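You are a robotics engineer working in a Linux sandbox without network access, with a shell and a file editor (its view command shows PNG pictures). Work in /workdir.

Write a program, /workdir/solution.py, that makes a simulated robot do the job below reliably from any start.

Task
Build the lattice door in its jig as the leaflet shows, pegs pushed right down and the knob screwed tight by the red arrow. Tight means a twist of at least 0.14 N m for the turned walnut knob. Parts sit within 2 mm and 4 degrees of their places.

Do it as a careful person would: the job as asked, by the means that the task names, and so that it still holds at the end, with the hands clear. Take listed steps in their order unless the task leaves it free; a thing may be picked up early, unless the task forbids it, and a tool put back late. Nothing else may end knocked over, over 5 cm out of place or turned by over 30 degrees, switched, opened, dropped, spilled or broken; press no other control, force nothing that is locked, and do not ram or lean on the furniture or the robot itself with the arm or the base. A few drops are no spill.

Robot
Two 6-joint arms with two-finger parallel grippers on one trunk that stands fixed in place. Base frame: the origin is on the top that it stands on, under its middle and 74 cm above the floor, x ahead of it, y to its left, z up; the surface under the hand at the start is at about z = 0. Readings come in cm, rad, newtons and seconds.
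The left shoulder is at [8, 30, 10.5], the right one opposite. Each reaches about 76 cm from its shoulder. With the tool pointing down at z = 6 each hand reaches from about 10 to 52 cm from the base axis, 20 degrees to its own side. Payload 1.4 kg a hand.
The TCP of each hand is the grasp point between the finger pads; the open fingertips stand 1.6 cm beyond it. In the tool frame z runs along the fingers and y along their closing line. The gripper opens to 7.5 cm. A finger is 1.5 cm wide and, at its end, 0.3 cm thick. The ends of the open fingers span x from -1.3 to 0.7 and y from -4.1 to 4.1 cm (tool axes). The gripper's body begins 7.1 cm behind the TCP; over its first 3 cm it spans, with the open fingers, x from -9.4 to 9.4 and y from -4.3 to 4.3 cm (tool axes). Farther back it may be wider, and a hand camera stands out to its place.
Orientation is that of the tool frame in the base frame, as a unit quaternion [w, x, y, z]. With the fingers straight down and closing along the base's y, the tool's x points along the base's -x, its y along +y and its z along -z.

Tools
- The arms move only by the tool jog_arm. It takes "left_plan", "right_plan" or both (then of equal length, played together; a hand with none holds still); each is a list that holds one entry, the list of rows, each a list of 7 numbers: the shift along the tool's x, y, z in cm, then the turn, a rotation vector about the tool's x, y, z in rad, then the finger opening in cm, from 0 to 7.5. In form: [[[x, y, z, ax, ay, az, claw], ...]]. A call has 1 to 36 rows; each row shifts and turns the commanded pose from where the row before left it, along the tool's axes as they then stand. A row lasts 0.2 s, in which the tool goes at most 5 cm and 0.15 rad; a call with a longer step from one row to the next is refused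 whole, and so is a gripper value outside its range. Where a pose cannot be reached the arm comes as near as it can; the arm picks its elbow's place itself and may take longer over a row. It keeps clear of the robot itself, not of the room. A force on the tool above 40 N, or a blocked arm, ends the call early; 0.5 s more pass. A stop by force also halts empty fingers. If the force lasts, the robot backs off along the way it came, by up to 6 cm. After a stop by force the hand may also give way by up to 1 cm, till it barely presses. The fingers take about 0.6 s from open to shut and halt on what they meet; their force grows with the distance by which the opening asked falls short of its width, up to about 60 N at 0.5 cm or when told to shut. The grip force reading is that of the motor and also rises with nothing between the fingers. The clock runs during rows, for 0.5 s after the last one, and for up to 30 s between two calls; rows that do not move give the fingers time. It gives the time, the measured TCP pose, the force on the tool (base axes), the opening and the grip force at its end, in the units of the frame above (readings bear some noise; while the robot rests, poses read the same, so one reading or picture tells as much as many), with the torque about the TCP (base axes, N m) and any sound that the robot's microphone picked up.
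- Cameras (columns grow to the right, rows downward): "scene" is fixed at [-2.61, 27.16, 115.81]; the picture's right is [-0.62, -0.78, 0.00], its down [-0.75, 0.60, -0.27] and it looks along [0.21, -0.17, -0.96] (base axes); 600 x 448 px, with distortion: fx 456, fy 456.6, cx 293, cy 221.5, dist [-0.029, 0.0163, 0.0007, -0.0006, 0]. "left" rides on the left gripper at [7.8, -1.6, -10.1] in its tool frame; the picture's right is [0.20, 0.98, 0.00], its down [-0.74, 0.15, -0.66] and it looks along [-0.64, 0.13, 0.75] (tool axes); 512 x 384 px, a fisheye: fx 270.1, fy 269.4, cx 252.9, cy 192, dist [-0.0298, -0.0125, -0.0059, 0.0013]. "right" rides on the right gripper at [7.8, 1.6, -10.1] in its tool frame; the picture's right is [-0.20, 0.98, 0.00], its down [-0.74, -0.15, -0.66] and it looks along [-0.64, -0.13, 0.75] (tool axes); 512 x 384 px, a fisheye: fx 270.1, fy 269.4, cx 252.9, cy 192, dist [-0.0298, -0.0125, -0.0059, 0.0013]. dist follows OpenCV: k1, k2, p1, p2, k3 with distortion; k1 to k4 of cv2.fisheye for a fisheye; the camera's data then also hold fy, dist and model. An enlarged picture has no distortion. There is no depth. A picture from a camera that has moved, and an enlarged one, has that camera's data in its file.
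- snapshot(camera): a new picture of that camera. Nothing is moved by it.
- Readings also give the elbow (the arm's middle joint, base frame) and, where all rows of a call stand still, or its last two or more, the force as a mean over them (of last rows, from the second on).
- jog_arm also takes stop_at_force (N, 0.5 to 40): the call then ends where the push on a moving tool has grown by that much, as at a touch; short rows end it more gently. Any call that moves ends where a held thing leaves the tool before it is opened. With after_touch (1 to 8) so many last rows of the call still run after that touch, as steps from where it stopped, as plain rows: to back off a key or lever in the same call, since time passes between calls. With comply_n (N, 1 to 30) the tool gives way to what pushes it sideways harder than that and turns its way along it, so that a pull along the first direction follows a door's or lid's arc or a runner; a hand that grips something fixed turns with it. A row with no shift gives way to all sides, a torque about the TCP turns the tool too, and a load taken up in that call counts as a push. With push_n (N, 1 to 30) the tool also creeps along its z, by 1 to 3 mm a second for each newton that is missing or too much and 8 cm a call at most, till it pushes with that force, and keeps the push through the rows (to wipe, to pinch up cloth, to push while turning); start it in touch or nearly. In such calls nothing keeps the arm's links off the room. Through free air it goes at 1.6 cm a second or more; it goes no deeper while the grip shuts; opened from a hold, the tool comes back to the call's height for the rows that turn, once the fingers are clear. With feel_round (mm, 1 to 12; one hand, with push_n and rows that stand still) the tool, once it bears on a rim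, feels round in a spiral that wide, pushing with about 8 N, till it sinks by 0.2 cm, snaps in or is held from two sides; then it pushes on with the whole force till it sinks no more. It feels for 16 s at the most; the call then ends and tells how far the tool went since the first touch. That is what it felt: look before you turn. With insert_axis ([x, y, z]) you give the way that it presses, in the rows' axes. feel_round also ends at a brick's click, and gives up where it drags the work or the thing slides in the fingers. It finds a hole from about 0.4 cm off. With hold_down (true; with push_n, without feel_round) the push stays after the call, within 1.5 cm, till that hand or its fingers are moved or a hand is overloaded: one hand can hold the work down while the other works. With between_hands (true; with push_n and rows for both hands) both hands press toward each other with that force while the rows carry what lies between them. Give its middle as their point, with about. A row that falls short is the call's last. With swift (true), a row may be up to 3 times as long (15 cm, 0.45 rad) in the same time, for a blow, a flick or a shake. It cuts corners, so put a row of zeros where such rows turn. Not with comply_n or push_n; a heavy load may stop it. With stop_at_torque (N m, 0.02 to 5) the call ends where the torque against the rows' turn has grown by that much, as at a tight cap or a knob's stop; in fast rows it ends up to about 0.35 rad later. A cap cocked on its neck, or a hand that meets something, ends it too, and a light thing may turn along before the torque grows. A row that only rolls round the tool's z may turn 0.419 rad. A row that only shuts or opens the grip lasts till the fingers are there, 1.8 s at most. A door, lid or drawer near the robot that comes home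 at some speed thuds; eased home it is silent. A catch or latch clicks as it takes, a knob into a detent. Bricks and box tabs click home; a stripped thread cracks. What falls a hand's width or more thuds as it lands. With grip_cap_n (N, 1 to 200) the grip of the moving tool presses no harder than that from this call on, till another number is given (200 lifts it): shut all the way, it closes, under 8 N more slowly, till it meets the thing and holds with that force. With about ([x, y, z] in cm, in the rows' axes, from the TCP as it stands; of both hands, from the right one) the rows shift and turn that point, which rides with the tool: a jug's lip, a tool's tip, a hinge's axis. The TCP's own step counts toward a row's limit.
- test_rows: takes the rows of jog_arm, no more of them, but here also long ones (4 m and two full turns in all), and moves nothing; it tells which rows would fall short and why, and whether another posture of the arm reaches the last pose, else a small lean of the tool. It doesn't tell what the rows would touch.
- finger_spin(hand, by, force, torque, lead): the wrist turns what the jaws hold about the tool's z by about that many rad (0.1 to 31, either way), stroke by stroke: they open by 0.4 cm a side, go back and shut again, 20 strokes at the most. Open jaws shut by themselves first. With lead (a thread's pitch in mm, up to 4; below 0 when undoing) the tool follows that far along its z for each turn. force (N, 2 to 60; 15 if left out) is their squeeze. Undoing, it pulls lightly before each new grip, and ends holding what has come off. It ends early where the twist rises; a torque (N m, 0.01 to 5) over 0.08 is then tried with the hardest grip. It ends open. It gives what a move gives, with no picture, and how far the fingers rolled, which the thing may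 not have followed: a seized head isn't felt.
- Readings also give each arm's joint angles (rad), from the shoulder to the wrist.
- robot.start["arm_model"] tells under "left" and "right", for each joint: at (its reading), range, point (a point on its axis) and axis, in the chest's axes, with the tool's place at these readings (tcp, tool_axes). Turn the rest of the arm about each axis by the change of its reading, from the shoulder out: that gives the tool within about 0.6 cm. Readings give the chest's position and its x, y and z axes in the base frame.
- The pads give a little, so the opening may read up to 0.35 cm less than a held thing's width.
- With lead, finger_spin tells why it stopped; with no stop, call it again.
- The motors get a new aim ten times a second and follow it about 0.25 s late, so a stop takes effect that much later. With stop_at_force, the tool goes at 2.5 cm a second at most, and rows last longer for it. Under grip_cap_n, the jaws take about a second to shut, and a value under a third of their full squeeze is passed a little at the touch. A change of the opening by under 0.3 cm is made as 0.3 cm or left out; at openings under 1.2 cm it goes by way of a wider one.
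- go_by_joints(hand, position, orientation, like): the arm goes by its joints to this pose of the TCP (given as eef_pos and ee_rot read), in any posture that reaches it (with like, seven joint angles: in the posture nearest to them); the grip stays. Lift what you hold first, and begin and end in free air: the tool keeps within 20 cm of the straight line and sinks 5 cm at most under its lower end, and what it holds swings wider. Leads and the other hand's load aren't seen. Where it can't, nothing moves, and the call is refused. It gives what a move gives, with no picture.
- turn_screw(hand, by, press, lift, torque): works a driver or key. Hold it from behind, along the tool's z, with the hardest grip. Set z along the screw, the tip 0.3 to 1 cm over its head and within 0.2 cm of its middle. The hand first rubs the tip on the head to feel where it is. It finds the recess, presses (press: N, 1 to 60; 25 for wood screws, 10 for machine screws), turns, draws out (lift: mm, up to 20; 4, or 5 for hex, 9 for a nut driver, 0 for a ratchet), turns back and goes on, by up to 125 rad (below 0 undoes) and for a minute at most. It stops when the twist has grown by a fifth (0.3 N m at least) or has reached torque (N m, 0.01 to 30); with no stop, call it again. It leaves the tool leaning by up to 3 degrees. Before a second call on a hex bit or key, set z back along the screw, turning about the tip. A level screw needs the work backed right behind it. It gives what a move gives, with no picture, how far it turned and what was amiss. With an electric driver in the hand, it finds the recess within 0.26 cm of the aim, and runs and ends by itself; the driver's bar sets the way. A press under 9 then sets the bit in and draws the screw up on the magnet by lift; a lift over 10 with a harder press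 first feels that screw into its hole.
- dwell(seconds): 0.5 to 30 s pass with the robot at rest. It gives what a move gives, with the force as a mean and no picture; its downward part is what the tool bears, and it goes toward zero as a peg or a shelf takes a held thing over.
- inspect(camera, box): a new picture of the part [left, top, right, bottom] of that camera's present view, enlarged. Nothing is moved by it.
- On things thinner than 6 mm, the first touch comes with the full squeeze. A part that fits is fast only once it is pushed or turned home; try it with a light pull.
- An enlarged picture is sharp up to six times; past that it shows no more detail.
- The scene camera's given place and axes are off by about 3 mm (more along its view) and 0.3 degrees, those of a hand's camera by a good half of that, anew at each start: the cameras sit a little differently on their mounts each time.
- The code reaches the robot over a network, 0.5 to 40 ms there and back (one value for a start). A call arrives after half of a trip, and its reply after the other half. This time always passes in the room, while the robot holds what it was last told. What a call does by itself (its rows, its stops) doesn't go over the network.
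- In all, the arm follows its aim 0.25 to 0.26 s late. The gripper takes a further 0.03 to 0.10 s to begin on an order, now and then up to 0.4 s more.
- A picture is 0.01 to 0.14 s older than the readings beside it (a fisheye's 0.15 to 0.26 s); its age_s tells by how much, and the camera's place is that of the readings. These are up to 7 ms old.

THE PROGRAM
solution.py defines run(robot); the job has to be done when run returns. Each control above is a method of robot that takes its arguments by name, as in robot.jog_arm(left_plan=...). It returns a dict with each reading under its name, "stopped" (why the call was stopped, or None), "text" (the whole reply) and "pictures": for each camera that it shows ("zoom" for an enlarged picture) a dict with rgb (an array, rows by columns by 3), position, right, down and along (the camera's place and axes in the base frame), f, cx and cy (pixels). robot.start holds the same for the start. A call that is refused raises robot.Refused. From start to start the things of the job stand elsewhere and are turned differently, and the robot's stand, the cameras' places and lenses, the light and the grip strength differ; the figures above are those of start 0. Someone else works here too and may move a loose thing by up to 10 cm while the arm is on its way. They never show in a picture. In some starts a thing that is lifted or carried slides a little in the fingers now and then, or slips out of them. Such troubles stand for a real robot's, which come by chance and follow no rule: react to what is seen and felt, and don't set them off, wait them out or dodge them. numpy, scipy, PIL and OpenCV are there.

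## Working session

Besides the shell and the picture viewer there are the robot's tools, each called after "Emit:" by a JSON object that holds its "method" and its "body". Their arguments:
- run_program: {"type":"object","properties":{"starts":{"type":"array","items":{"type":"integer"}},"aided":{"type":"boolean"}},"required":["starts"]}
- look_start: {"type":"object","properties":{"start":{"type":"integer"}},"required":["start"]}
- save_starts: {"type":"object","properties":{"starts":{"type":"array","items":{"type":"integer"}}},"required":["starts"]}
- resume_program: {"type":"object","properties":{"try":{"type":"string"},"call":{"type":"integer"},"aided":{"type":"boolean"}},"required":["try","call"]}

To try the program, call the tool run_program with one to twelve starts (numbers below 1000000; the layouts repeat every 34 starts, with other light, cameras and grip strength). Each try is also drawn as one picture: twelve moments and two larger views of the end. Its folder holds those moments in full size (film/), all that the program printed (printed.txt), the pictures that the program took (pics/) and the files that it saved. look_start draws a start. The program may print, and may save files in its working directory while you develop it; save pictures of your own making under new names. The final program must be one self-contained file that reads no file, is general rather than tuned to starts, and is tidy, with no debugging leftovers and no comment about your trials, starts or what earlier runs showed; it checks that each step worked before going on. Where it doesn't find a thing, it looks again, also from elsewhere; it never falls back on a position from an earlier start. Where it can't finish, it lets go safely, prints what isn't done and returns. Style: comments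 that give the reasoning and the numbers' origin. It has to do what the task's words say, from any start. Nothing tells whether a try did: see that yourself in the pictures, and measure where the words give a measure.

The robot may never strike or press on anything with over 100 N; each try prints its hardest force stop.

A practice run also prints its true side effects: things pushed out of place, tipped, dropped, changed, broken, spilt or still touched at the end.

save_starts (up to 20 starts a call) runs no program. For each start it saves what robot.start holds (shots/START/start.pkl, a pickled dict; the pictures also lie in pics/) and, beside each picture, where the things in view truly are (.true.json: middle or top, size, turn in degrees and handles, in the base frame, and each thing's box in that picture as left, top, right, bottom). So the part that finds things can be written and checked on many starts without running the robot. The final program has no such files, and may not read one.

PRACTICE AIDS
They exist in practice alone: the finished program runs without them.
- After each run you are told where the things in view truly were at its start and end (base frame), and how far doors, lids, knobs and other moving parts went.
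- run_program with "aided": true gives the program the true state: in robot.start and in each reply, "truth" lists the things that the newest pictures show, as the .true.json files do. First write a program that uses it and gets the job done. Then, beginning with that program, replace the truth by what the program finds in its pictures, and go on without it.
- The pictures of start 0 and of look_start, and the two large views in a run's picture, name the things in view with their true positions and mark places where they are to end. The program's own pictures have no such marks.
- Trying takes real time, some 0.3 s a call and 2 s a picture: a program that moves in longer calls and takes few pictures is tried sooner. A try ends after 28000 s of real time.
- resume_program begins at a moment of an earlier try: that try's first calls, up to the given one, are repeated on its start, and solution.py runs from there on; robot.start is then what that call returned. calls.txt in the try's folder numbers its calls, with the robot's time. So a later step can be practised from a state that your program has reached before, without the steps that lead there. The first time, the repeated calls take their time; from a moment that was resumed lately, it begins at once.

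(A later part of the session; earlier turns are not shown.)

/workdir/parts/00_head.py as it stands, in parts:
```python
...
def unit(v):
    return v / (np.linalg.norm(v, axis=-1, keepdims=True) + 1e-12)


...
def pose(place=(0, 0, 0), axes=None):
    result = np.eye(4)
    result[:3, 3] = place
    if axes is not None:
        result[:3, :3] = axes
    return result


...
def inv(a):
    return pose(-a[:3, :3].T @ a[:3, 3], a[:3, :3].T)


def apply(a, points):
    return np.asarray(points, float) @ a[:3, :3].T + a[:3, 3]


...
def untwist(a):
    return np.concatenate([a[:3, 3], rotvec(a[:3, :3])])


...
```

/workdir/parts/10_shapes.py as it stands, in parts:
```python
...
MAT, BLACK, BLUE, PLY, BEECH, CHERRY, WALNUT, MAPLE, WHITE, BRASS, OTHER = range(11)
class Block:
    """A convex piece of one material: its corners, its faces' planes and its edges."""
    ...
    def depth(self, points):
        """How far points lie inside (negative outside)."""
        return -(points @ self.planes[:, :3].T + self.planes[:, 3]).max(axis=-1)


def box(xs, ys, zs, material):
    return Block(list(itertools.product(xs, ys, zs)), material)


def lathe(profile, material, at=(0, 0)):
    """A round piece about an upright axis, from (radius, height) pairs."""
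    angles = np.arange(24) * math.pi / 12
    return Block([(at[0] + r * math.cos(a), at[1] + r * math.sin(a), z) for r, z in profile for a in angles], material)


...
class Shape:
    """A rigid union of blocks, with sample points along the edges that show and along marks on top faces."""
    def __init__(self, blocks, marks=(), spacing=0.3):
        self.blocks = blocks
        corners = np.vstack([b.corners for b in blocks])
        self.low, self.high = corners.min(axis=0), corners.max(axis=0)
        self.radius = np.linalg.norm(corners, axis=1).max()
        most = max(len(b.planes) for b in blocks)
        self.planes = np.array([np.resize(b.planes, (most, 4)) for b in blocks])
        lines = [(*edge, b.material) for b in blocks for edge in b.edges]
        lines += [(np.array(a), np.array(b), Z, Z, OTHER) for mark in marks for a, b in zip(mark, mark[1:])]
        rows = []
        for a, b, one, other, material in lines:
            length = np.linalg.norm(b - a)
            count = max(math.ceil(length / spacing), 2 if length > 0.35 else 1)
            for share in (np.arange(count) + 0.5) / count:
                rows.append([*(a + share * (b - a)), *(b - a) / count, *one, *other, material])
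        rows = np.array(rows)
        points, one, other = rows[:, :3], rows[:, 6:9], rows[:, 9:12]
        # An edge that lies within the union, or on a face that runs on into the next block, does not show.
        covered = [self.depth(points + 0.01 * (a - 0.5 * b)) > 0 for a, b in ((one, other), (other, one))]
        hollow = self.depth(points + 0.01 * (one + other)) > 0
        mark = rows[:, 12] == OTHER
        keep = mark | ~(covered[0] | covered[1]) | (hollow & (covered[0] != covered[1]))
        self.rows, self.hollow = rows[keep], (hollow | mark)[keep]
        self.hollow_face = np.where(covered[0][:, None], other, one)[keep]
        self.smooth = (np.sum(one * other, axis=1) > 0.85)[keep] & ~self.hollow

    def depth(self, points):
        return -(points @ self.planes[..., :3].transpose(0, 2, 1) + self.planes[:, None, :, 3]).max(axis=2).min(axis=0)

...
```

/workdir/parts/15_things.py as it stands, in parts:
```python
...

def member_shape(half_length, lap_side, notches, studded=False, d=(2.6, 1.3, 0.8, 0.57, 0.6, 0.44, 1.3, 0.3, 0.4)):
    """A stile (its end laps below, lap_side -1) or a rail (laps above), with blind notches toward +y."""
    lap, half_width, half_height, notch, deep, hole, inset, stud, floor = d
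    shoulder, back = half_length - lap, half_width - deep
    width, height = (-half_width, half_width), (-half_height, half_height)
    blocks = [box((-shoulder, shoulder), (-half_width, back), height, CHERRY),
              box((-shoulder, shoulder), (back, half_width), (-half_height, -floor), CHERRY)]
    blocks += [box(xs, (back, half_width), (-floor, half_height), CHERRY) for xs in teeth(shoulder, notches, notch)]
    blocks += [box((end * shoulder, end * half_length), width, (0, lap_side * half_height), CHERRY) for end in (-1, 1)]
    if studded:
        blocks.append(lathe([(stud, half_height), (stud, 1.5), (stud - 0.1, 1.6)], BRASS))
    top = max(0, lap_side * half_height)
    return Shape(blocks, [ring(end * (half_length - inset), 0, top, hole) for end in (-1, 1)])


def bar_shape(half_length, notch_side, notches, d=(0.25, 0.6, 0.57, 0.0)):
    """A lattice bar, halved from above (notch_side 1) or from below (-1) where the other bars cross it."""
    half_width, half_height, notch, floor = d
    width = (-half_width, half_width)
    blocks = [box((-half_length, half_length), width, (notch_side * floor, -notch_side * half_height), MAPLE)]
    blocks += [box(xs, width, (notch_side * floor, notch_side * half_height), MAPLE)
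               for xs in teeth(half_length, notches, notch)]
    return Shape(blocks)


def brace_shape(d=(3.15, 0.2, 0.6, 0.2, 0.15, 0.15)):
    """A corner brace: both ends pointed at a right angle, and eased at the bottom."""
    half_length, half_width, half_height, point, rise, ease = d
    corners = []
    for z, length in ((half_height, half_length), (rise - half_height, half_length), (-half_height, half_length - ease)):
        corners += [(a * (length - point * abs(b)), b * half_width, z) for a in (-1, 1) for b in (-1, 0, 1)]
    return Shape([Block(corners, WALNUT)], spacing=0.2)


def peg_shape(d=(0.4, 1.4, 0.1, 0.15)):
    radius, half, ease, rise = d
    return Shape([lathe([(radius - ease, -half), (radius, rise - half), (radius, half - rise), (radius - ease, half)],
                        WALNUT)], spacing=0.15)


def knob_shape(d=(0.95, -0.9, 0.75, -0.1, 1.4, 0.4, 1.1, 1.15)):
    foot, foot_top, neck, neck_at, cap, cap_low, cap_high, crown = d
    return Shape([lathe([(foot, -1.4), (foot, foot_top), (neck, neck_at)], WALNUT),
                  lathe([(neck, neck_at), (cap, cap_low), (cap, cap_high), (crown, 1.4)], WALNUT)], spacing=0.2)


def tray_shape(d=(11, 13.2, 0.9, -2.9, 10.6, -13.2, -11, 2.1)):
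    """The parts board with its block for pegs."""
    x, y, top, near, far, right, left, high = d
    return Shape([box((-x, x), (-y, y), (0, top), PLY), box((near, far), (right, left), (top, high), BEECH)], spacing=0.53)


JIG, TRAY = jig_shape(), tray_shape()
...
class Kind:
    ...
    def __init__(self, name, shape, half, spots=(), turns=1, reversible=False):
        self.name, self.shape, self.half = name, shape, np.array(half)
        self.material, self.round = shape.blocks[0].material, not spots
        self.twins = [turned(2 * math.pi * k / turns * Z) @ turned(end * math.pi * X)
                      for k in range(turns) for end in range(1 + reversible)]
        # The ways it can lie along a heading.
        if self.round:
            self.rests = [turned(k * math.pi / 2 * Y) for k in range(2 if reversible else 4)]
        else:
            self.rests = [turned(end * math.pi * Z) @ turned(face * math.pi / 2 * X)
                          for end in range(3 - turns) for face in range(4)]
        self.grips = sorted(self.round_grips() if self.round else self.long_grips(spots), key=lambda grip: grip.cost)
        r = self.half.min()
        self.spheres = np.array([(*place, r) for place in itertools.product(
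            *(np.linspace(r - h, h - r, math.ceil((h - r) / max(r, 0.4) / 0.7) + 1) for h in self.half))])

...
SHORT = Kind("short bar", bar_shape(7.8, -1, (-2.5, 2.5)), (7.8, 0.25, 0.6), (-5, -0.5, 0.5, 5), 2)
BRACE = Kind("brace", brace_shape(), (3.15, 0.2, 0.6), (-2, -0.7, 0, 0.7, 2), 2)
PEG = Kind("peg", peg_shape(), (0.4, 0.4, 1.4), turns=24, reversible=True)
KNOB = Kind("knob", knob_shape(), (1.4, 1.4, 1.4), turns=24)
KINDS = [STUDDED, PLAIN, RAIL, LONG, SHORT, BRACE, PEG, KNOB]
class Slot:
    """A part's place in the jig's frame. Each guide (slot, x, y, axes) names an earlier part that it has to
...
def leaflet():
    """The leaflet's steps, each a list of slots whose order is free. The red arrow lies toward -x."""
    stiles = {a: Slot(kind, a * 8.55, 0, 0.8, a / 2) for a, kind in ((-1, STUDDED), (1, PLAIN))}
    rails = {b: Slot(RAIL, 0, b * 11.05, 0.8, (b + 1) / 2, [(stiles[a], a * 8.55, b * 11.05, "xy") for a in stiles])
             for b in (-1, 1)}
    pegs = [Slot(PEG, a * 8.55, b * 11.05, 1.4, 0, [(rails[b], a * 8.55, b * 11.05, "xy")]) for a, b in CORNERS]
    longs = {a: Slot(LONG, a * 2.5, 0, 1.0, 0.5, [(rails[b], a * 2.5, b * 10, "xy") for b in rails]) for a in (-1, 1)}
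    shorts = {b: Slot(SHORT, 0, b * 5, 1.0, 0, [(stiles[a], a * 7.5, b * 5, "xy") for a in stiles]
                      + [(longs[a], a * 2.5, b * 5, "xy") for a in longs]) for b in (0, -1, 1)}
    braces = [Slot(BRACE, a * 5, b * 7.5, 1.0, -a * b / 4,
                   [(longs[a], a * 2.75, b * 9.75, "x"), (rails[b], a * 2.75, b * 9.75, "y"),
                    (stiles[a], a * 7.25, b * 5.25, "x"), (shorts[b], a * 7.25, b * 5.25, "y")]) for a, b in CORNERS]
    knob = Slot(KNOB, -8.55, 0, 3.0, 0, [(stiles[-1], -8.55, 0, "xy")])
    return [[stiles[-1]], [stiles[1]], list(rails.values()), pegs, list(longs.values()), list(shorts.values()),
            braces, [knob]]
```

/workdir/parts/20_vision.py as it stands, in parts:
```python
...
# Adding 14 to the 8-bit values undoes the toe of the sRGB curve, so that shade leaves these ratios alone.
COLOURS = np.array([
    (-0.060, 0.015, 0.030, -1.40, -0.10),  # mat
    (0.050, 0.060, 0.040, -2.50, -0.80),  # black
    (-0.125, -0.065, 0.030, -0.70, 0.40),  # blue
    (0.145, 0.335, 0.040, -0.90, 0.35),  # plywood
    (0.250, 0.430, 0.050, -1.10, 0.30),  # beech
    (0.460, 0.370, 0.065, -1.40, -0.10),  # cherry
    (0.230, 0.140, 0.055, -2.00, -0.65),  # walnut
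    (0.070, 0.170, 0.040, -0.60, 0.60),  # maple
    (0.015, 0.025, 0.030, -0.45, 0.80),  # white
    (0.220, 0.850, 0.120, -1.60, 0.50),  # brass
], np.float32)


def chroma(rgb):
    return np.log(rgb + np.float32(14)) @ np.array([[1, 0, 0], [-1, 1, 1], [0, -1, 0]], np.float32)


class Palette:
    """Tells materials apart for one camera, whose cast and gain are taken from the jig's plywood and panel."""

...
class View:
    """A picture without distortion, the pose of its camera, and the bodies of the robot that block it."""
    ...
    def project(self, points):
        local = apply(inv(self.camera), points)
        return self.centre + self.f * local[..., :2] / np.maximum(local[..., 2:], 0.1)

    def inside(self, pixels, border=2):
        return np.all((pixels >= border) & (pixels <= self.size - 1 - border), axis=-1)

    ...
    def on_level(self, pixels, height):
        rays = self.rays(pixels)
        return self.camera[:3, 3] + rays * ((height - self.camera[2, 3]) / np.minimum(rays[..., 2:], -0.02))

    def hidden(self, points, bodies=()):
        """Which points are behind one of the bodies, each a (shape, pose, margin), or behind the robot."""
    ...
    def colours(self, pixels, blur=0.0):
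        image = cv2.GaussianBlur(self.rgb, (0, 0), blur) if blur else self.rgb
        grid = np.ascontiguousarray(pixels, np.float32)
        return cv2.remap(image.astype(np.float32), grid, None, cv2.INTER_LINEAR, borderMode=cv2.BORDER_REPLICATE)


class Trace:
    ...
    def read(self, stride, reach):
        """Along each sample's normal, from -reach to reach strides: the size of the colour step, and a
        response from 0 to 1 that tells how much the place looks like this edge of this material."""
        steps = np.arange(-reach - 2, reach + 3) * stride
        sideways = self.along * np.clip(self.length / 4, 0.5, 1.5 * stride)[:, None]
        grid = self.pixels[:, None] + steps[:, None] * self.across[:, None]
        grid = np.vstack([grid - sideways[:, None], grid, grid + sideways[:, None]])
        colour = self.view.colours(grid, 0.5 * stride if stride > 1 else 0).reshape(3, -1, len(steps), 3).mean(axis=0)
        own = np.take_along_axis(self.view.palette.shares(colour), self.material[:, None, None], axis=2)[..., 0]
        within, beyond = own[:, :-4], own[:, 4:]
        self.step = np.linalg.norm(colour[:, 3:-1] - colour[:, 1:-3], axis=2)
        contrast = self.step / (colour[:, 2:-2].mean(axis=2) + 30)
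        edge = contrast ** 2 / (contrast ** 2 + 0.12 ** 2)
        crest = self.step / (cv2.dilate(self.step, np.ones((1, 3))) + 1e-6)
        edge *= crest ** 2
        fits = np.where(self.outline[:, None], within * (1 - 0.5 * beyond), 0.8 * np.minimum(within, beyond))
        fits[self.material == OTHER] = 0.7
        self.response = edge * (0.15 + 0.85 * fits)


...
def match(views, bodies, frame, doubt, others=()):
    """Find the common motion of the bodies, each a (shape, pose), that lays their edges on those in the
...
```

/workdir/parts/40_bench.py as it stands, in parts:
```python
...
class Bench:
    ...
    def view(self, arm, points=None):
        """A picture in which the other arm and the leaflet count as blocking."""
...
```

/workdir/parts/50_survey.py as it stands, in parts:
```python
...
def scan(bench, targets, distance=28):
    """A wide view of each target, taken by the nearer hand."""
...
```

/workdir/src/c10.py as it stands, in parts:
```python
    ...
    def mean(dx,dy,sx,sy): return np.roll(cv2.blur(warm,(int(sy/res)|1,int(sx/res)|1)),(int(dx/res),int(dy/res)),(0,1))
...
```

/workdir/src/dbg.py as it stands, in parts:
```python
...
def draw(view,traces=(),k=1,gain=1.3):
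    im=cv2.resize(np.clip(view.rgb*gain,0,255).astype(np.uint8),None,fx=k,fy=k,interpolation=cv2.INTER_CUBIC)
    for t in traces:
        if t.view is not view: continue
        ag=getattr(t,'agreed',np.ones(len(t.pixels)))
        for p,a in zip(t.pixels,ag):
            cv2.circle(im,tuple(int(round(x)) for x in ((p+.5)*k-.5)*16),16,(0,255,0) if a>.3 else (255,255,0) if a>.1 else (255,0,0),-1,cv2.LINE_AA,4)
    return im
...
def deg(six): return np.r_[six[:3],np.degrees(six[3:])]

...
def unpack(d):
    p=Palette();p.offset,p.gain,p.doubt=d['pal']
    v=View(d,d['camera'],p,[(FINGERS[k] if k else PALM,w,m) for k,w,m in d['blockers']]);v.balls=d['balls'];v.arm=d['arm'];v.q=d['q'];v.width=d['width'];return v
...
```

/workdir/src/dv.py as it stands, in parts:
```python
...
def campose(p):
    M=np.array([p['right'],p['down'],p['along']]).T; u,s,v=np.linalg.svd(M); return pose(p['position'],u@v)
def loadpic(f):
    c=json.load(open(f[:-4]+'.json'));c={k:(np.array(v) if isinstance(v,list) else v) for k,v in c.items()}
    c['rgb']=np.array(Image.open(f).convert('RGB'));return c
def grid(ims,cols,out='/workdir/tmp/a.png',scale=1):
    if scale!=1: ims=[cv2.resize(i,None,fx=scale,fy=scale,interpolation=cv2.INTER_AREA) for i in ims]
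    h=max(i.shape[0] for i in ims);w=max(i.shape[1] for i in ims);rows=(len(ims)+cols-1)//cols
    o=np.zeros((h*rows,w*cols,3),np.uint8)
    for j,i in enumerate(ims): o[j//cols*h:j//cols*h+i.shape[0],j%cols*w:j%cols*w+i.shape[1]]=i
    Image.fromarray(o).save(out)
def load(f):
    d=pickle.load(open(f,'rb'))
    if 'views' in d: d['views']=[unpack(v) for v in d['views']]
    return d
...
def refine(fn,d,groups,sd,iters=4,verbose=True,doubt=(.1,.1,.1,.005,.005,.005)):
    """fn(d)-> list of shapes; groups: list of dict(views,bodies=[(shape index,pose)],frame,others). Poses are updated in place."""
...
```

View /workdir/tmp/a.png

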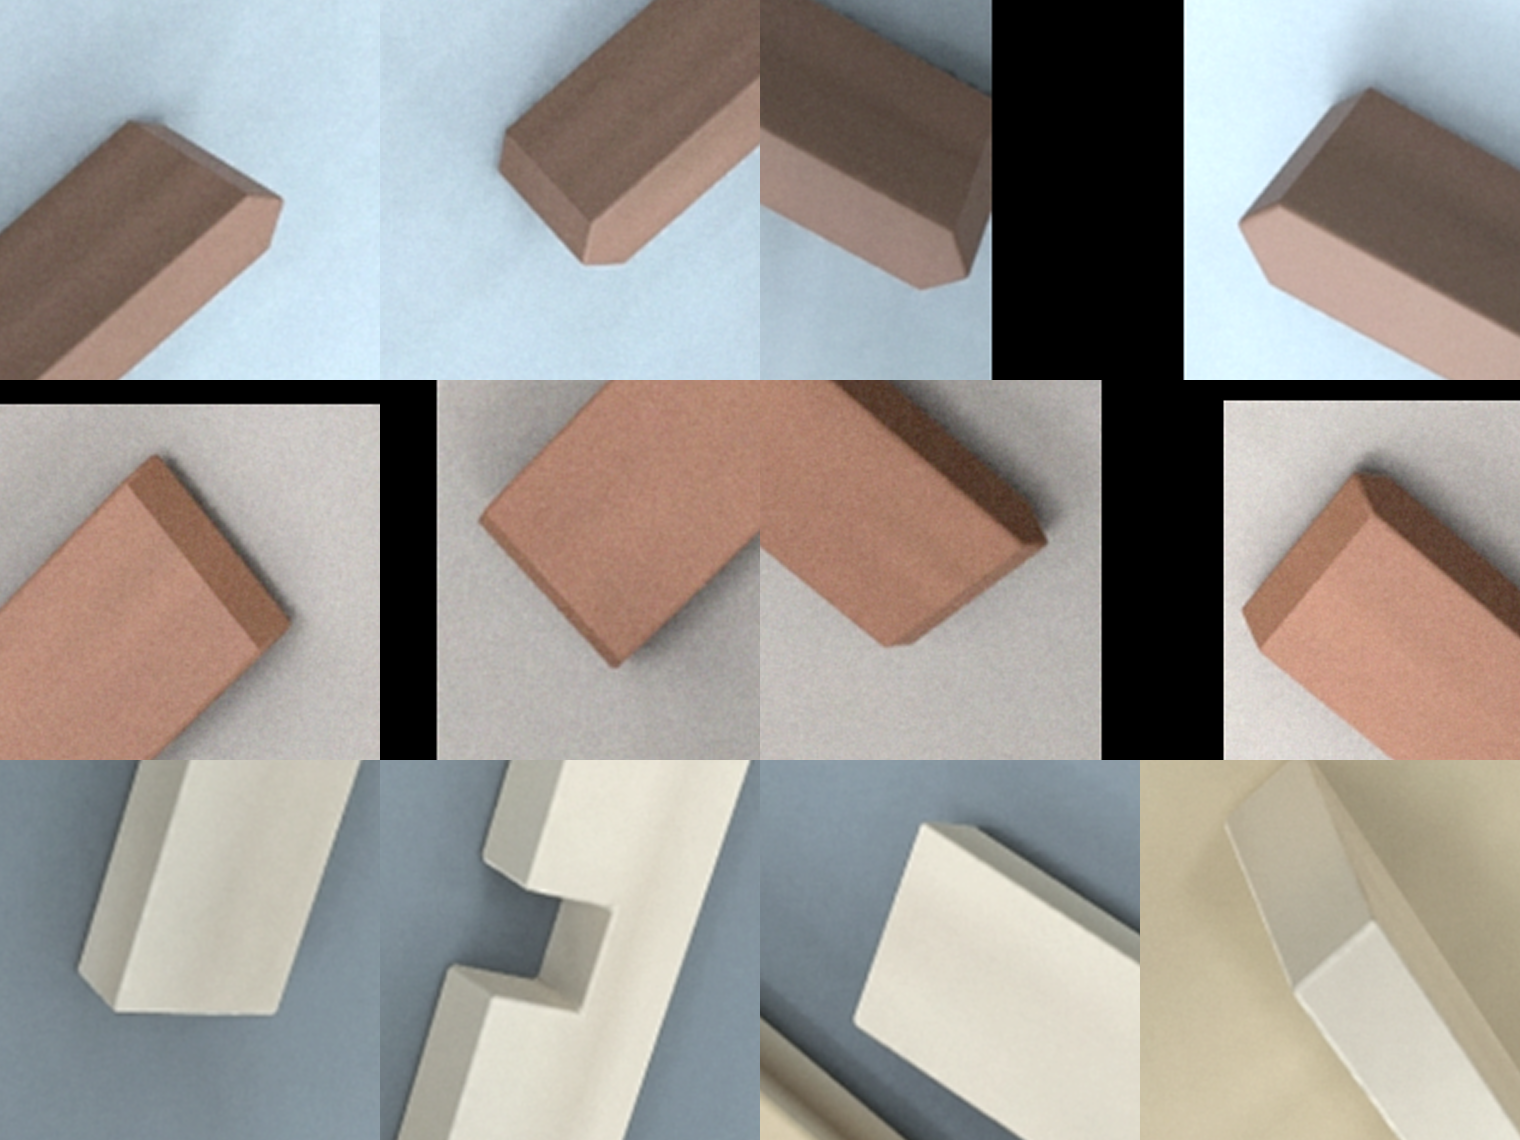

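```bash
cd /workdir && python3 - <<'E'
p='/workdir/parts/15_things.py';s=open(p).read()
a=s.index('def brace_shape');b=s.index('def peg_shape')
s=s[:a]+'''def brace_shape(d=(3.15, 0.2, 0.6, 0.2)):
    """A corner brace, both ends pointed at a right angle."""
    half_length, half_width, half_height, point = d
    return Shape([Block([(a * (half_length - point * abs(b)), b * half_width, c * half_height)
                         for a, c in CORNERS for b in (-1, 0, 1)], WALNUT)], spacing=0.2)


'''+s[b:]
s=s.replace('(-2, -0.7, 0, 0.7, 2), 2)','(-2, -0.7, 0, 0.7, 2), 2, True)')
s=s.replace("for end in range(3 - turns) for face in range(4)]","for end in range(3 - turns) for face in range(2 if reversible else 4)]")
open(p,'w').write(s)
E
cat > src/t8.py <<'E'
exec(open('/workdir/src/dv.py').read())
G=pickle.load(open('tmp/G.pkl','rb'))
def groups(ks,minscore=.45):
    return [dict(views=[unpack(v)],bodies=[(j,T)],frame=T,doubt=(.1,.1,.1,.01,.01,.01)) for j,k in enumerate(ks) for v,T,s,o in G[k] if s>minscore]
print('member: lap, half_width, half_height, notch, deep, hole, inset, stud, floor')
refine(lambda d:[member_shape(12.35,-1,(-5,0,5),True,d),member_shape(12.35,-1,(-5,0,5),False,d),member_shape(9.85,1,(-2.5,2.5),False,d)],(2.62,1.3,.8,.57,.6,.44,1.3,.3,.4),groups([0,1,2]),(.05,.0,.03,.05,.05,.05,.05,.05,.05),3)
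print('bar')
refine(lambda d:[bar_shape(10.3,1,(-5,0,5),d),bar_shape(7.8,-1,(-2.5,2.5),d)],(.25,.6,.57,0),groups([3,4],.6),(.02,.0,.05,.05),3)
print('brace')
refine(lambda d:[brace_shape(d)],(3.15,.2,.6,.2),groups([5]),(.0,.02,.03,.05),3)
print('peg')
refine(lambda d:[peg_shape(d)],(.4,1.4,.1,.15),groups([6],.3),(.02,0,.05,.05),3)
E
python3 src/t8.py 2>&1 | grep -v '^[01] '
```

```text
member: lap, half_width, half_height, notch, deep, hole, inset, stud, floor
2 score 0.706 rms 0.28 [2.634 1.3   0.788 0.563 0.601 0.43  1.298 0.301 0.385]
sd [0.002 0.    0.001 0.001 0.001 0.001 0.001 0.002 0.005]
bar
2 score 0.732 rms 0.20 [ 0.243  0.6    0.566 -0.02 ]
sd [0.    0.    0.002 0.002]
brace
2 score 0.690 rms 0.23 [3.15  0.193 0.597 0.191]
sd [0.    0.    0.001 0.001]
peg
2 score 0.487 rms 0.31 [0.397 1.4   0.1   0.13 ]
sd [0.001 0.    0.001 0.002]
```

```bash
cd /workdir && python3 - <<'E'
p='/workdir/parts/15_things.py';s=open(p).read()
s=s.replace("d=(2.6, 1.3, 0.8, 0.57, 0.6, 0.44, 1.3, 0.3, 0.4)","d=(2.635, 1.3, 0.8, 0.56, 0.6, 0.43, 1.3, 0.3, 0.4)")
s=s.replace("d=(0.25, 0.6, 0.57, 0.0)","d=(0.25, 0.6, 0.56, -0.02)").replace("d=(0.4, 1.4, 0.1, 0.15)","d=(0.4, 1.4, 0.1, 0.14)")
open(p,'w').write(s)
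E
cat > src/t9.py <<'E'
exec(open('/workdir/src/dv.py').read())
G=pickle.load(open('tmp/G.pkl','rb'))
class P0:
    def shares(s,rgb):
        r=(rgb[...,0]>rgb[...,1]*1.12)&(rgb.mean(-1)<70);o=np.zeros(rgb.shape[:-1]+(11,),np.float32);o[...,WALNUT]=r;return o
gs=[]
for n,px in (('061',(290,350)),('056',(250,280))):
    p=loadpic(f'runs/006_start4/pics/{n}_zoom.png');v=View(p,campose(p),P0())
    c=v.on_level(np.array(px),3.3);T=pose(c-1*Z);gs.append(dict(views=[v],bodies=[(0,T)],frame=T,doubt=(.4,.4,.6,.06,.06,.01)))
gs+=[dict(views=[unpack(v)],bodies=[(0,T)],frame=T,doubt=(.3,.3,.5,.03,.03,.01)) for v,T,s,o in G[7]]
def fn(d):
    foot,foot_top,neck,neck_at,cap,cap_low,cap_high,crown,top=d
    return [Shape([lathe([(foot,-1.4),(foot,foot_top),(neck,neck_at)],WALNUT),lathe([(neck,neck_at),(cap,cap_low),(cap,cap_high),(crown,top)],WALNUT)],spacing=.2)]
d=(.95,-.9,.75,-.1,1.4,.4,1.15,1.25,1.4)
for g in gs:
    f=match(g['views'],[(fn(d)[0],g['frame'])],g['frame'],g['doubt']);g['bodies']=[(0,f.motion@g['frame'])];g['frame']=f.motion@g['frame'];g['doubt']=(.1,.1,.2,.03,.03,.01)
d=refine(fn,d,gs,(.1,.2,.1,.2,0,.2,.2,.1,.2),8)
grid([draw(g['views'][0],g['fit'].traces,gain=2) for g in gs],3)
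E
python3 src/t9.py
```

```text
0 score 0.347 rms 0.61 [ 0.94  -0.943  0.761 -0.098  1.4    0.399  1.162  1.251  1.392]
1 score 0.307 rms 0.61 [ 0.933 -0.978  0.754 -0.111  1.4    0.39   1.157  1.252  1.379]
2 score 0.345 rms 0.57 [ 0.925 -0.991  0.737 -0.132  1.4    0.38   1.149  1.253  1.368]
3 score 0.372 rms 0.51 [ 0.922 -0.974  0.718 -0.163  1.4    0.362  1.137  1.255  1.349]
4 score 0.376 rms 0.49 [ 0.917 -0.928  0.705 -0.18   1.4    0.359  1.14   1.256  1.346]
5 score 0.378 rms 0.49 [ 0.913 -0.884  0.699 -0.194  1.4    0.358  1.143  1.259  1.344]
6 score 0.380 rms 0.49 [ 0.911 -0.888  0.706 -0.198  1.4    0.354  1.145  1.261  1.339]
7 score 0.379 rms 0.48 [ 0.911 -0.89   0.7   -0.213  1.4    0.343  1.14   1.263  1.329]
sd [0.002 0.02  0.006 0.009 0.    0.007 0.007 0.002 0.007]
```

View /workdir/tmp/a.png

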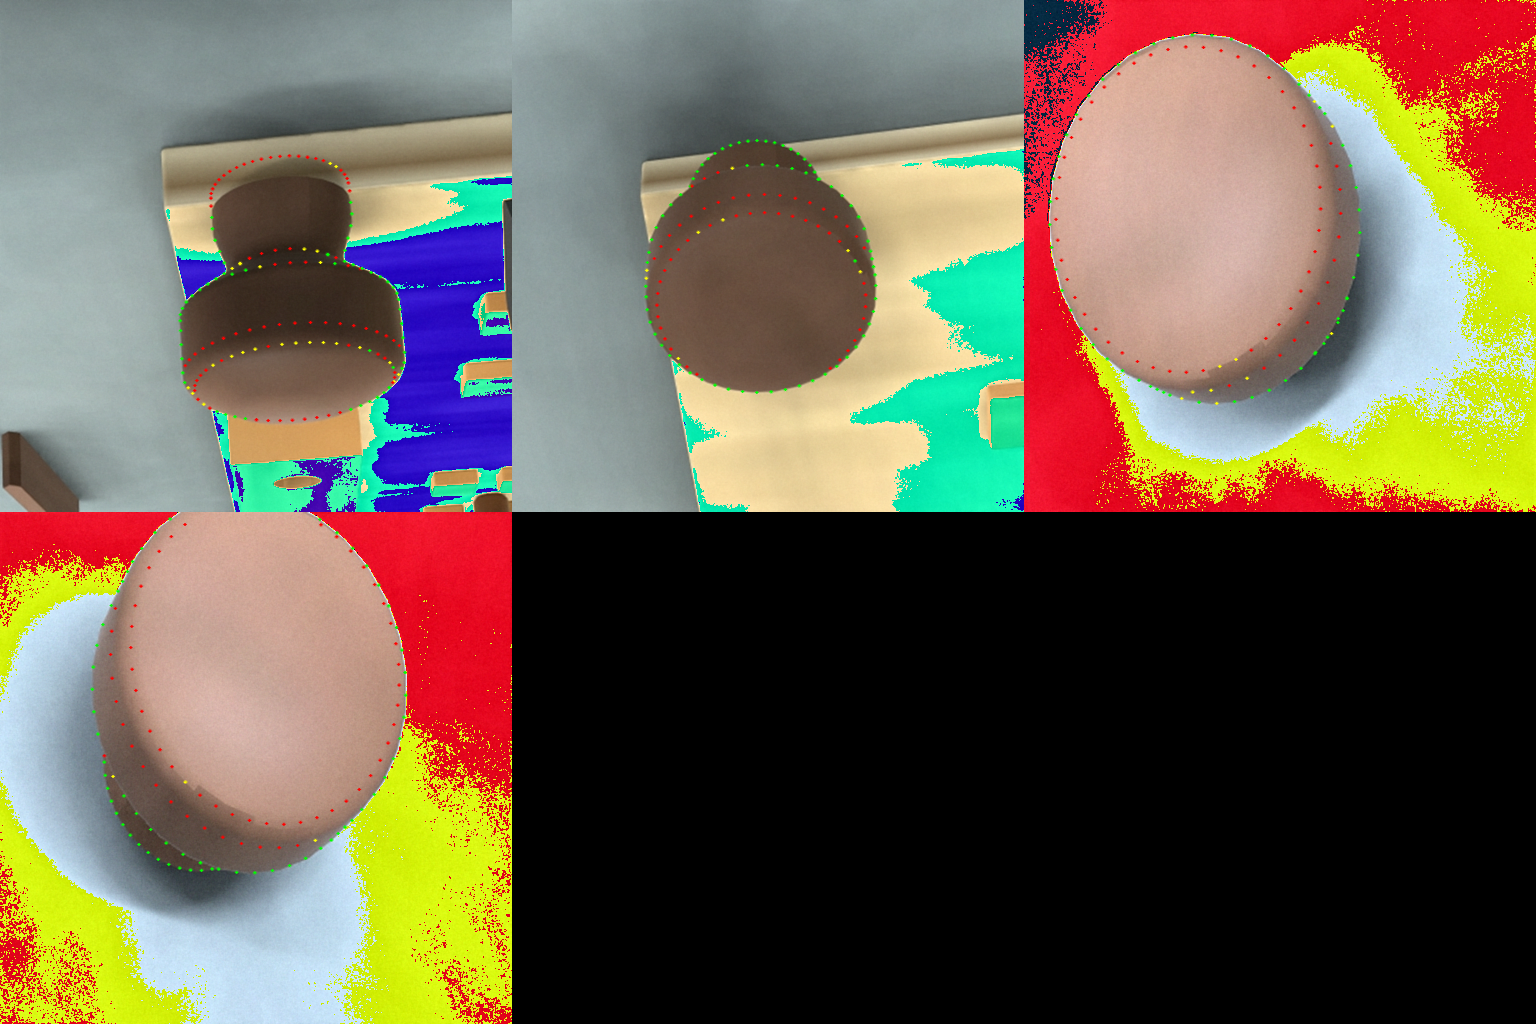

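```bash
cd /workdir && sed -i 's/np.clip(view.rgb\*gain,0,255)/np.clip(view.rgb*float(gain),0,255)/' src/dbg.py && cat > src/t9.py <<'E'
exec(open('/workdir/src/dv.py').read())
G=pickle.load(open('tmp/G.pkl','rb'))
class P0:
    def shares(s,rgb):
        r=(rgb[...,0]>rgb[...,1]*1.12)&(rgb.mean(-1)<70);o=np.zeros(rgb.shape[:-1]+(11,),np.float32);o[...,WALNUT]=r;return o
gs=[]
for n,px in (('061',(290,350)),('056',(250,280))):
    p=loadpic(f'runs/006_start4/pics/{n}_zoom.png');v=View(p,campose(p),P0())
    c=v.on_level(np.array(px),3.3);T=pose(c-2.2*Z);gs.append(dict(views=[v],bodies=[(0,T)],frame=T,doubt=(.4,.4,.6,.06,.06,.01)))
gs+=[dict(views=[unpack(v)],bodies=[(0,T@pose(-1.2*Z))],frame=T@pose(-1.2*Z),doubt=(.3,.3,.5,.03,.03,.01)) for v,T,s,o in G[7]]
def fn(d):
    foot,foot_top,neck,neck_at,cap,cap_low,cap_high,crown,top=d
    return [Shape([lathe([(foot,0),(foot,foot_top),(neck,neck_at)],WALNUT),lathe([(neck,neck_at),(cap,cap_low),(cap,cap_high),(crown,top)],WALNUT)],spacing=.2)]
d=(.91,.2,.7,.85,1.4,1.4,2.2,1.26,2.4)
for g in gs:
    f=match(g['views'],[(fn(d)[0],g['frame'])],g['frame'],g['doubt']);g['bodies']=[(0,f.motion@g['frame'])];g['frame']=f.motion@g['frame'];g['doubt']=(.1,.1,.2,.03,.03,.01)
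d=refine(fn,d,gs,(.1,.2,.1,.2,0,.2,.2,.1,.2),8)
for g in gs: print(deg(untwist(g['frame'])),g['views'][0].camera[:3,3],g['fit'].score)
grid([draw(g['views'][0],g['fit'].traces,gain=1.5) for g in gs],4,scale=.75)
E
python3 src/t9.py | tail -n 7
```

```text
6 score 0.429 rms 0.45 [0.912 0.264 0.705 0.901 1.4   1.443 2.301 1.279 2.479]
7 score 0.430 rms 0.45 [0.912 0.265 0.705 0.901 1.4   1.442 2.304 1.28  2.478]
sd [0.002 0.016 0.006 0.006 0.    0.004 0.004 0.002 0.004]
[ 22.722 -19.463   1.793   3.812  -2.651  -0.96 ] [  4.8  -19.53  10.02] 0.4564414502913189
[ 23.35  -20.014   1.427   1.477  -1.838  -0.322] [ 12.26 -19.36  18.11] 0.4690985479142707
[  1.537 -10.036   0.18    0.991  -0.054 104.46 ] [ 9.124 -7.191 20.863] 0.39153734824594616
[  1.59  -10.002   0.191   1.058  -0.219 108.504] [ 10.452 -15.37   19.595] 0.4018061239273014
```

View /workdir/tmp/a.png

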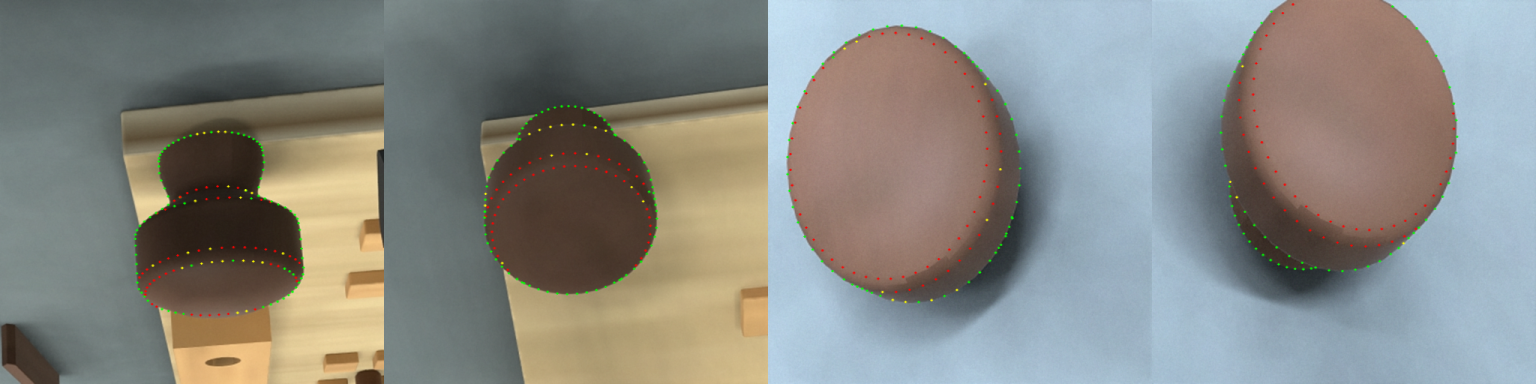

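```bash
cd /workdir && python3 - <<'E'
p='/workdir/parts/15_things.py';s=open(p).read()
a=s.index('def knob_shape');b=s.index('def tray_shape')
s=s[:a]+'''def knob_shape():
    return Shape([lathe([(0.91, -1.25), (0.91, -0.98), (0.7, -0.34)], WALNUT),
                  lathe([(0.7, -0.34), (1.4, 0.2), (1.4, 1.07), (1.28, 1.25)], WALNUT)], spacing=0.2)


'''+s[b:]
s=s.replace('knob_shape(), (1.4, 1.4, 1.4)','knob_shape(), (1.4, 1.4, 1.25)').replace("Slot(KNOB, -8.55, 0, 3.0,","Slot(KNOB, -8.55, 0, 2.85,")
open(p,'w').write(s)
p='/workdir/parts/10_shapes.py';s=open(p).read()
s=s.replace("(np.sum(one * other, axis=1) > 0.85)[keep]","(np.sum(one * other, axis=1) > 0.5)[keep]")
open(p,'w').write(s)
E
cat > src/t10.py <<'E'
exec(open('/workdir/src/dv.py').read())
G=pickle.load(open('tmp/G.pkl','rb'))
S=collections.defaultdict(list);rng=np.random.default_rng(0)
for k in range(7):
    K=KINDS[k]
    for v,T,s,o in G[k]:
        v=unpack(v)
        ontray=np.all(np.abs(apply(inv(o[1]),T[:3,3]))[:2]<(11,13))
        if ontray:
            T=T.copy();T[2,3]=.9+np.abs(T[2,:3])@K.half;f=match([v],[(K.shape,T)],T,[.3,.3,.05,.02,.01,.02]);T=f.motion@T
        for ax in range(3):
            for sg in(-1,1):
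                n=T[:3,ax]*sg;P=rng.uniform(-.5,.5,(200,3))*K.half*[1.6,1,1];P[:,ax]=sg*K.half[ax]
                P=P[K.shape.depth(P*.97)>0];P=apply(T,P)
                if not len(P) or unit(v.camera[:3,3]-P.mean(0))@n<.25: continue
                P=P[v.inside(v.project(P))&~v.hidden(P)]
                if len(P)<10: continue
                c=(chroma(np.median(v.colours(v.project(P)[None])[0],axis=0))-v.palette.offset)/[v.palette.gain,v.palette.gain,1]
                S[(K.material,'top' if n[2]>.5 else 'side',bool(ontray))].append(c)
for k in sorted(S):
    a=np.array(S[k]);print(k,len(a),'mean',a.mean(0),'sd',a.std(0),'light',a[:,2].min().round(2),a[:,2].max().round(2))
d=load('runs/013_start3/scan.pkl');V=d['views'];n=max(d['scan'])+1
for i,px in ((n,(272,290)),(n,(262,290)),(n,(325,432)),(n,(330,450)),(n+2,(275,318)),(n+2,(275,295))):
    v=V[i];print((chroma(v.colours(np.array([[px]]),1)[0,0])-v.palette.offset)/[v.palette.gain,v.palette.gain,1])
E
python3 src/t10.py
```

```text
(5, 'side', False) 14 mean [ 0.526  0.439 -1.018] sd [0.016 0.029 0.14 ] light -1.25 -0.78
(5, 'top', False) 24 mean [ 0.531  0.419 -0.615] sd [0.024 0.028 0.132] light -0.83 -0.35
(6, 'side', False) 20 mean [ 0.266  0.224 -1.283] sd [0.053 0.049 0.257] light -1.61 -0.34
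(6, 'side', True) 2 mean [ 0.363  0.355 -1.154] sd [0.001 0.001 0.042] light -1.2 -1.11
(6, 'top', False) 20 mean [ 0.306  0.217 -0.895] sd [0.02  0.021 0.103] light -1.07 -0.7
(6, 'top', True) 2 mean [ 0.297  0.198 -0.688] sd [0.001 0.001 0.036] light -0.72 -0.65
(7, 'side', False) 9 mean [ 0.12   0.248 -0.442] sd [0.042 0.058 0.178] light -0.84 -0.23
(7, 'side', True) 15 mean [ 0.157  0.286 -0.195] sd [0.042 0.061 0.222] light -0.55 0.15
(7, 'top', False) 12 mean [ 0.107  0.203 -0.003] sd [0.009 0.014 0.093] light -0.16 0.18
(7, 'top', True) 18 mean [0.113 0.221 0.03 ] sd [0.026 0.054 0.136] light -0.33 0.19
[ 0.295  0.216 -0.826]
[ 0.344  0.262 -0.847]
[ 0.359  0.307 -1.01 ]
[ 0.313  0.228 -0.805]
[ 0.313  0.222 -0.754]
[ 0.366  0.269 -0.891]
```

```bash
cd /workdir && cat > src/t11.py <<'E'
exec(open('/workdir/src/dv.py').read())
COLOURS[CHERRY,:2]=.53,.42;COLOURS[WALNUT,:2]=.3,.22;COLOURS[MAPLE,:2]=.11,.21
R=[]
for f in sorted(glob.glob('runs/01[123]_*/scan.pkl')):
    d=load(f)
    for arm in('left','right'):
        V=[v for v in d['views'] if v.arm==arm and v.palette.doubt==1][-60:];pal=V[-1].palette
        px=np.vstack([cv2.resize(v.rgb,None,fx=.25,fy=.25,interpolation=cv2.INTER_AREA).reshape(-1,3) for v in V]).astype(np.float32)
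        c=(chroma(px)-pal.offset)/[pal.gain,pal.gain,1];sh=pal.shares(px);row=[]
        for m in range(9):
            k=sh[:,m]>.6;row.append(np.r_[np.median(c[k],0),np.percentile(c[k,2],[2,98])] if k.sum()>150 else np.full(5,np.nan))
        R.append(row);print(f[5:16],arm[0],'g%.2f'%pal.gain,' '.join('%5.2f,%5.2f,%5.2f|'%tuple(row[m][:3]) for m in (MAT,CHERRY,WALNUT,MAPLE)))
R=np.array(R)
for m in range(9): print(m,np.nanmean(R[:,m],0),np.nanstd(R[:,m,:2],0))
E
python3 src/t11.py 2>/dev/null
```

```text
011_start0/ l g0.84 -0.05, 0.03,-0.51|  0.51, 0.40,-0.54|  0.27, 0.21,-0.77|  0.11, 0.19,-0.33|
011_start0/ r g0.88 -0.04, 0.02,-0.38|   nan,  nan,  nan|  0.28, 0.20,-0.90|  0.12, 0.19,-0.12|
012_start15 l g0.81 -0.05, 0.03,-0.44|  0.52, 0.41,-0.58|  0.28, 0.21,-0.82|  0.11, 0.20,-0.28|
012_start15 r g0.82 -0.06, 0.02,-0.40|  0.50, 0.40,-0.80|  0.29, 0.21,-0.92|  0.10, 0.20,-0.17|
012_start22 l g0.86 -0.04, 0.03,-0.41|  0.51, 0.40,-0.47|  0.30, 0.21,-0.75|  0.11, 0.19,-0.21|
012_start22 r g0.86 -0.04, 0.03,-0.29|  0.48, 0.38,-0.72|  0.28, 0.20,-0.82|  0.11, 0.20,-0.11|
012_start29 l g0.85 -0.04, 0.03,-0.47|  0.51, 0.39,-0.54|  0.27, 0.21,-0.76|  0.11, 0.20,-0.31|
012_start29 r g0.87 -0.04, 0.03,-0.28|  0.48, 0.34,-0.77|  0.30, 0.22,-0.77|  0.11, 0.18,-0.09|
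012_start9/ l g0.86 -0.05, 0.03,-0.50|  0.49, 0.39,-0.54|  0.29, 0.23,-0.83|  0.11, 0.20,-0.45|
012_start9/ r g0.88 -0.04, 0.03,-0.22|  0.49, 0.40,-0.54|  0.28, 0.20,-0.73|  0.11, 0.19,-0.08|
013_start3/ l g0.79 -0.06, 0.03,-0.54|  0.53, 0.43,-0.67|  0.29, 0.22,-1.01|  0.10, 0.19,-0.31|
013_start3/ r g0.80 -0.05, 0.03,-0.43|  0.50, 0.40,-0.85|  0.31, 0.23,-0.87|  0.11, 0.21,-0.04|
013_start8/ l g0.80 -0.05, 0.03,-0.48|  0.53, 0.42,-0.62|  0.29, 0.22,-0.82|  0.10, 0.20,-0.26|
013_start8/ r g0.82 -0.05, 0.02,-0.45|  0.52, 0.42,-0.82|  0.30, 0.21,-0.92|  0.10, 0.20,-0.04|
0 [-0.048  0.028 -0.414 -0.768 -0.219] [0.005 0.004]
1 [ 0.028  0.047 -1.119 -1.504 -0.682] [0.004 0.011]
2 [-0.138 -0.057 -0.001 -0.41   0.098] [0.005 0.003]
3 [ 0.163  0.329 -0.048 -0.528  0.096] [0.004 0.004]
4 [ 0.273  0.426 -0.252 -0.885 -0.006] [0.006 0.013]
5 [ 0.505  0.399 -0.65  -1.133 -0.38 ] [0.016 0.021]
6 [ 0.286  0.211 -0.836 -1.39  -0.416] [0.012 0.009]
7 [ 0.108  0.195 -0.201 -0.71   0.178] [0.004 0.006]
8 [ 0.028  0.056 -0.106 -0.525  0.105] [0.006 0.01 ]
```

```bash
cd /workdir && python3 - <<'E'
p='/workdir/parts/20_vision.py';s=open(p).read()
a=s.index('COLOURS = np.array([');b=s.index('def chroma')
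s=s[:a]+'''COLOURS = np.array([
    (-0.048, 0.028, 0.030, -1.40, -0.10),  # mat
    (0.040, 0.050, 0.040, -2.50, -0.80),  # black
    (-0.138, -0.057, 0.030, -0.70, 0.40),  # blue
    (0.163, 0.329, 0.040, -0.90, 0.35),  # plywood
    (0.273, 0.426, 0.045, -1.00, 0.30),  # beech
    (0.515, 0.415, 0.055, -1.40, -0.10),  # cherry
    (0.305, 0.230, 0.055, -2.00, -0.50),  # walnut
    (0.110, 0.205, 0.035, -0.60, 0.60),  # maple
    (0.028, 0.056, 0.030, -0.50, 0.80),  # white
    (0.220, 0.850, 0.120, -1.60, 0.50),  # brass
], np.float32)
# Side faces take on the colour of what lies beside them, so each material may partly pass for some others.
KIN = np.eye(OTHER + 1, dtype=np.float32)
KIN[MAPLE, [PLY, BEECH, WHITE]] = 0.35, 0.35, 0.5
KIN[WALNUT, [CHERRY, BLACK]] = 0.45, 0.25
KIN[CHERRY, WALNUT] = 0.3


'''+s[b:]
s=s.replace('''own = np.take_along_axis(self.view.palette.shares(colour), self.material[:, None, None], axis=2)[..., 0]''','''own = (self.view.palette.shares(colour) @ KIN[self.material, :, None])[..., 0]''')
s=s.replace("0.8 * np.minimum(within, beyond))","0.8 * np.sqrt(within * beyond))")
open(p,'w').write(s)
E
cat > src/t12.py <<'E'
exec(open('/workdir/src/dv.py').read())
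gs=[]
for f in sorted(glob.glob('runs/013_*/scan.pkl')):
    d=load(f);T=d['tray']
    for v in d['views']:
        if v.palette.doubt>1: continue
        P=apply(T,[(a*11,b*13,1) for a,b in CORNERS]+[(-3,-12,2),(10,-12,2)])
        if (v.inside(v.project(P))&~v.hidden(P)).sum()>=4 and unit(v.camera[:3,3]-T[:3,3])[2]>.5:
            ft=match([v],[(TRAY,T)],T,[.4,.4,.4,.01,.01,.01])
            gs.append(dict(views=[v],bodies=[(0,ft.motion@T)],frame=ft.motion@T,doubt=(.2,.2,.2,.01,.01,.01),T=T))
print(len(gs))
def fn(d):
    x,y,top,near,far,right,left,high=d
    return [Shape([box((-x,x),(-y,y),(0,top),PLY),box((near,far),(right,left),(top,high),BEECH)],spacing=.53)]
d=refine(fn,(11,13.3,.9,-2.7,10.6,-13.1,-11,2.1),gs,(.0,.3,0,.4,.4,.3,.3,.2),6)
for g in gs: print(deg(untwist(inv(g['T'])@g['frame'])),round(g['fit'].score,2))
grid([draw(g['views'][0],g['fit'].traces,gain=1.1) for g in gs[:6]],3)
E
python3 src/t12.py | tail -n 16
```

```text
3 score 0.372 rms 0.35 [ 11.     13.256   0.9    -2.704  10.64  -13.055 -10.933   2.074]
4 score 0.369 rms 0.35 [ 11.     13.256   0.9    -2.704  10.666 -13.057 -10.934   2.059]
5 score 0.371 rms 0.34 [ 11.     13.254   0.9    -2.699  10.685 -13.057 -10.934   2.051]
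sd [0.    0.014 0.    0.034 0.016 0.015 0.017 0.015]
[-2.253 -0.127  0.514 -1.156 -1.342  3.252] 0.32
[ 0.606 -0.762  2.513 -0.082 -0.893 -0.561] 0.56
[ 0.089 -0.437 -0.147 -0.12  -4.398 -0.219] 0.54
[-0.241  0.294  0.379 -0.338 -1.843  0.314] 0.13
[ 0.728  0.554  0.674  1.665 -0.204  0.208] 0.35
[-0.108 -0.903  0.6    0.321 -0.105 -0.088] 0.35
[ 0.422  0.068  1.214  3.527  0.036 -0.367] 0.17
[-0.086 -0.589 -0.233 -3.155 -0.301  0.115] 0.22
[ 0.09  -0.263  0.187  0.34  -0.016  0.273] 0.44
[ 0.176 -0.512  0.449 -0.105  0.61   0.114] 0.33
[ 0.107 -0.364  0.241  0.142  1.106  0.293] 0.46
[ 0.003 -0.664  0.238 -0.043  0.546  0.163] 0.58
```

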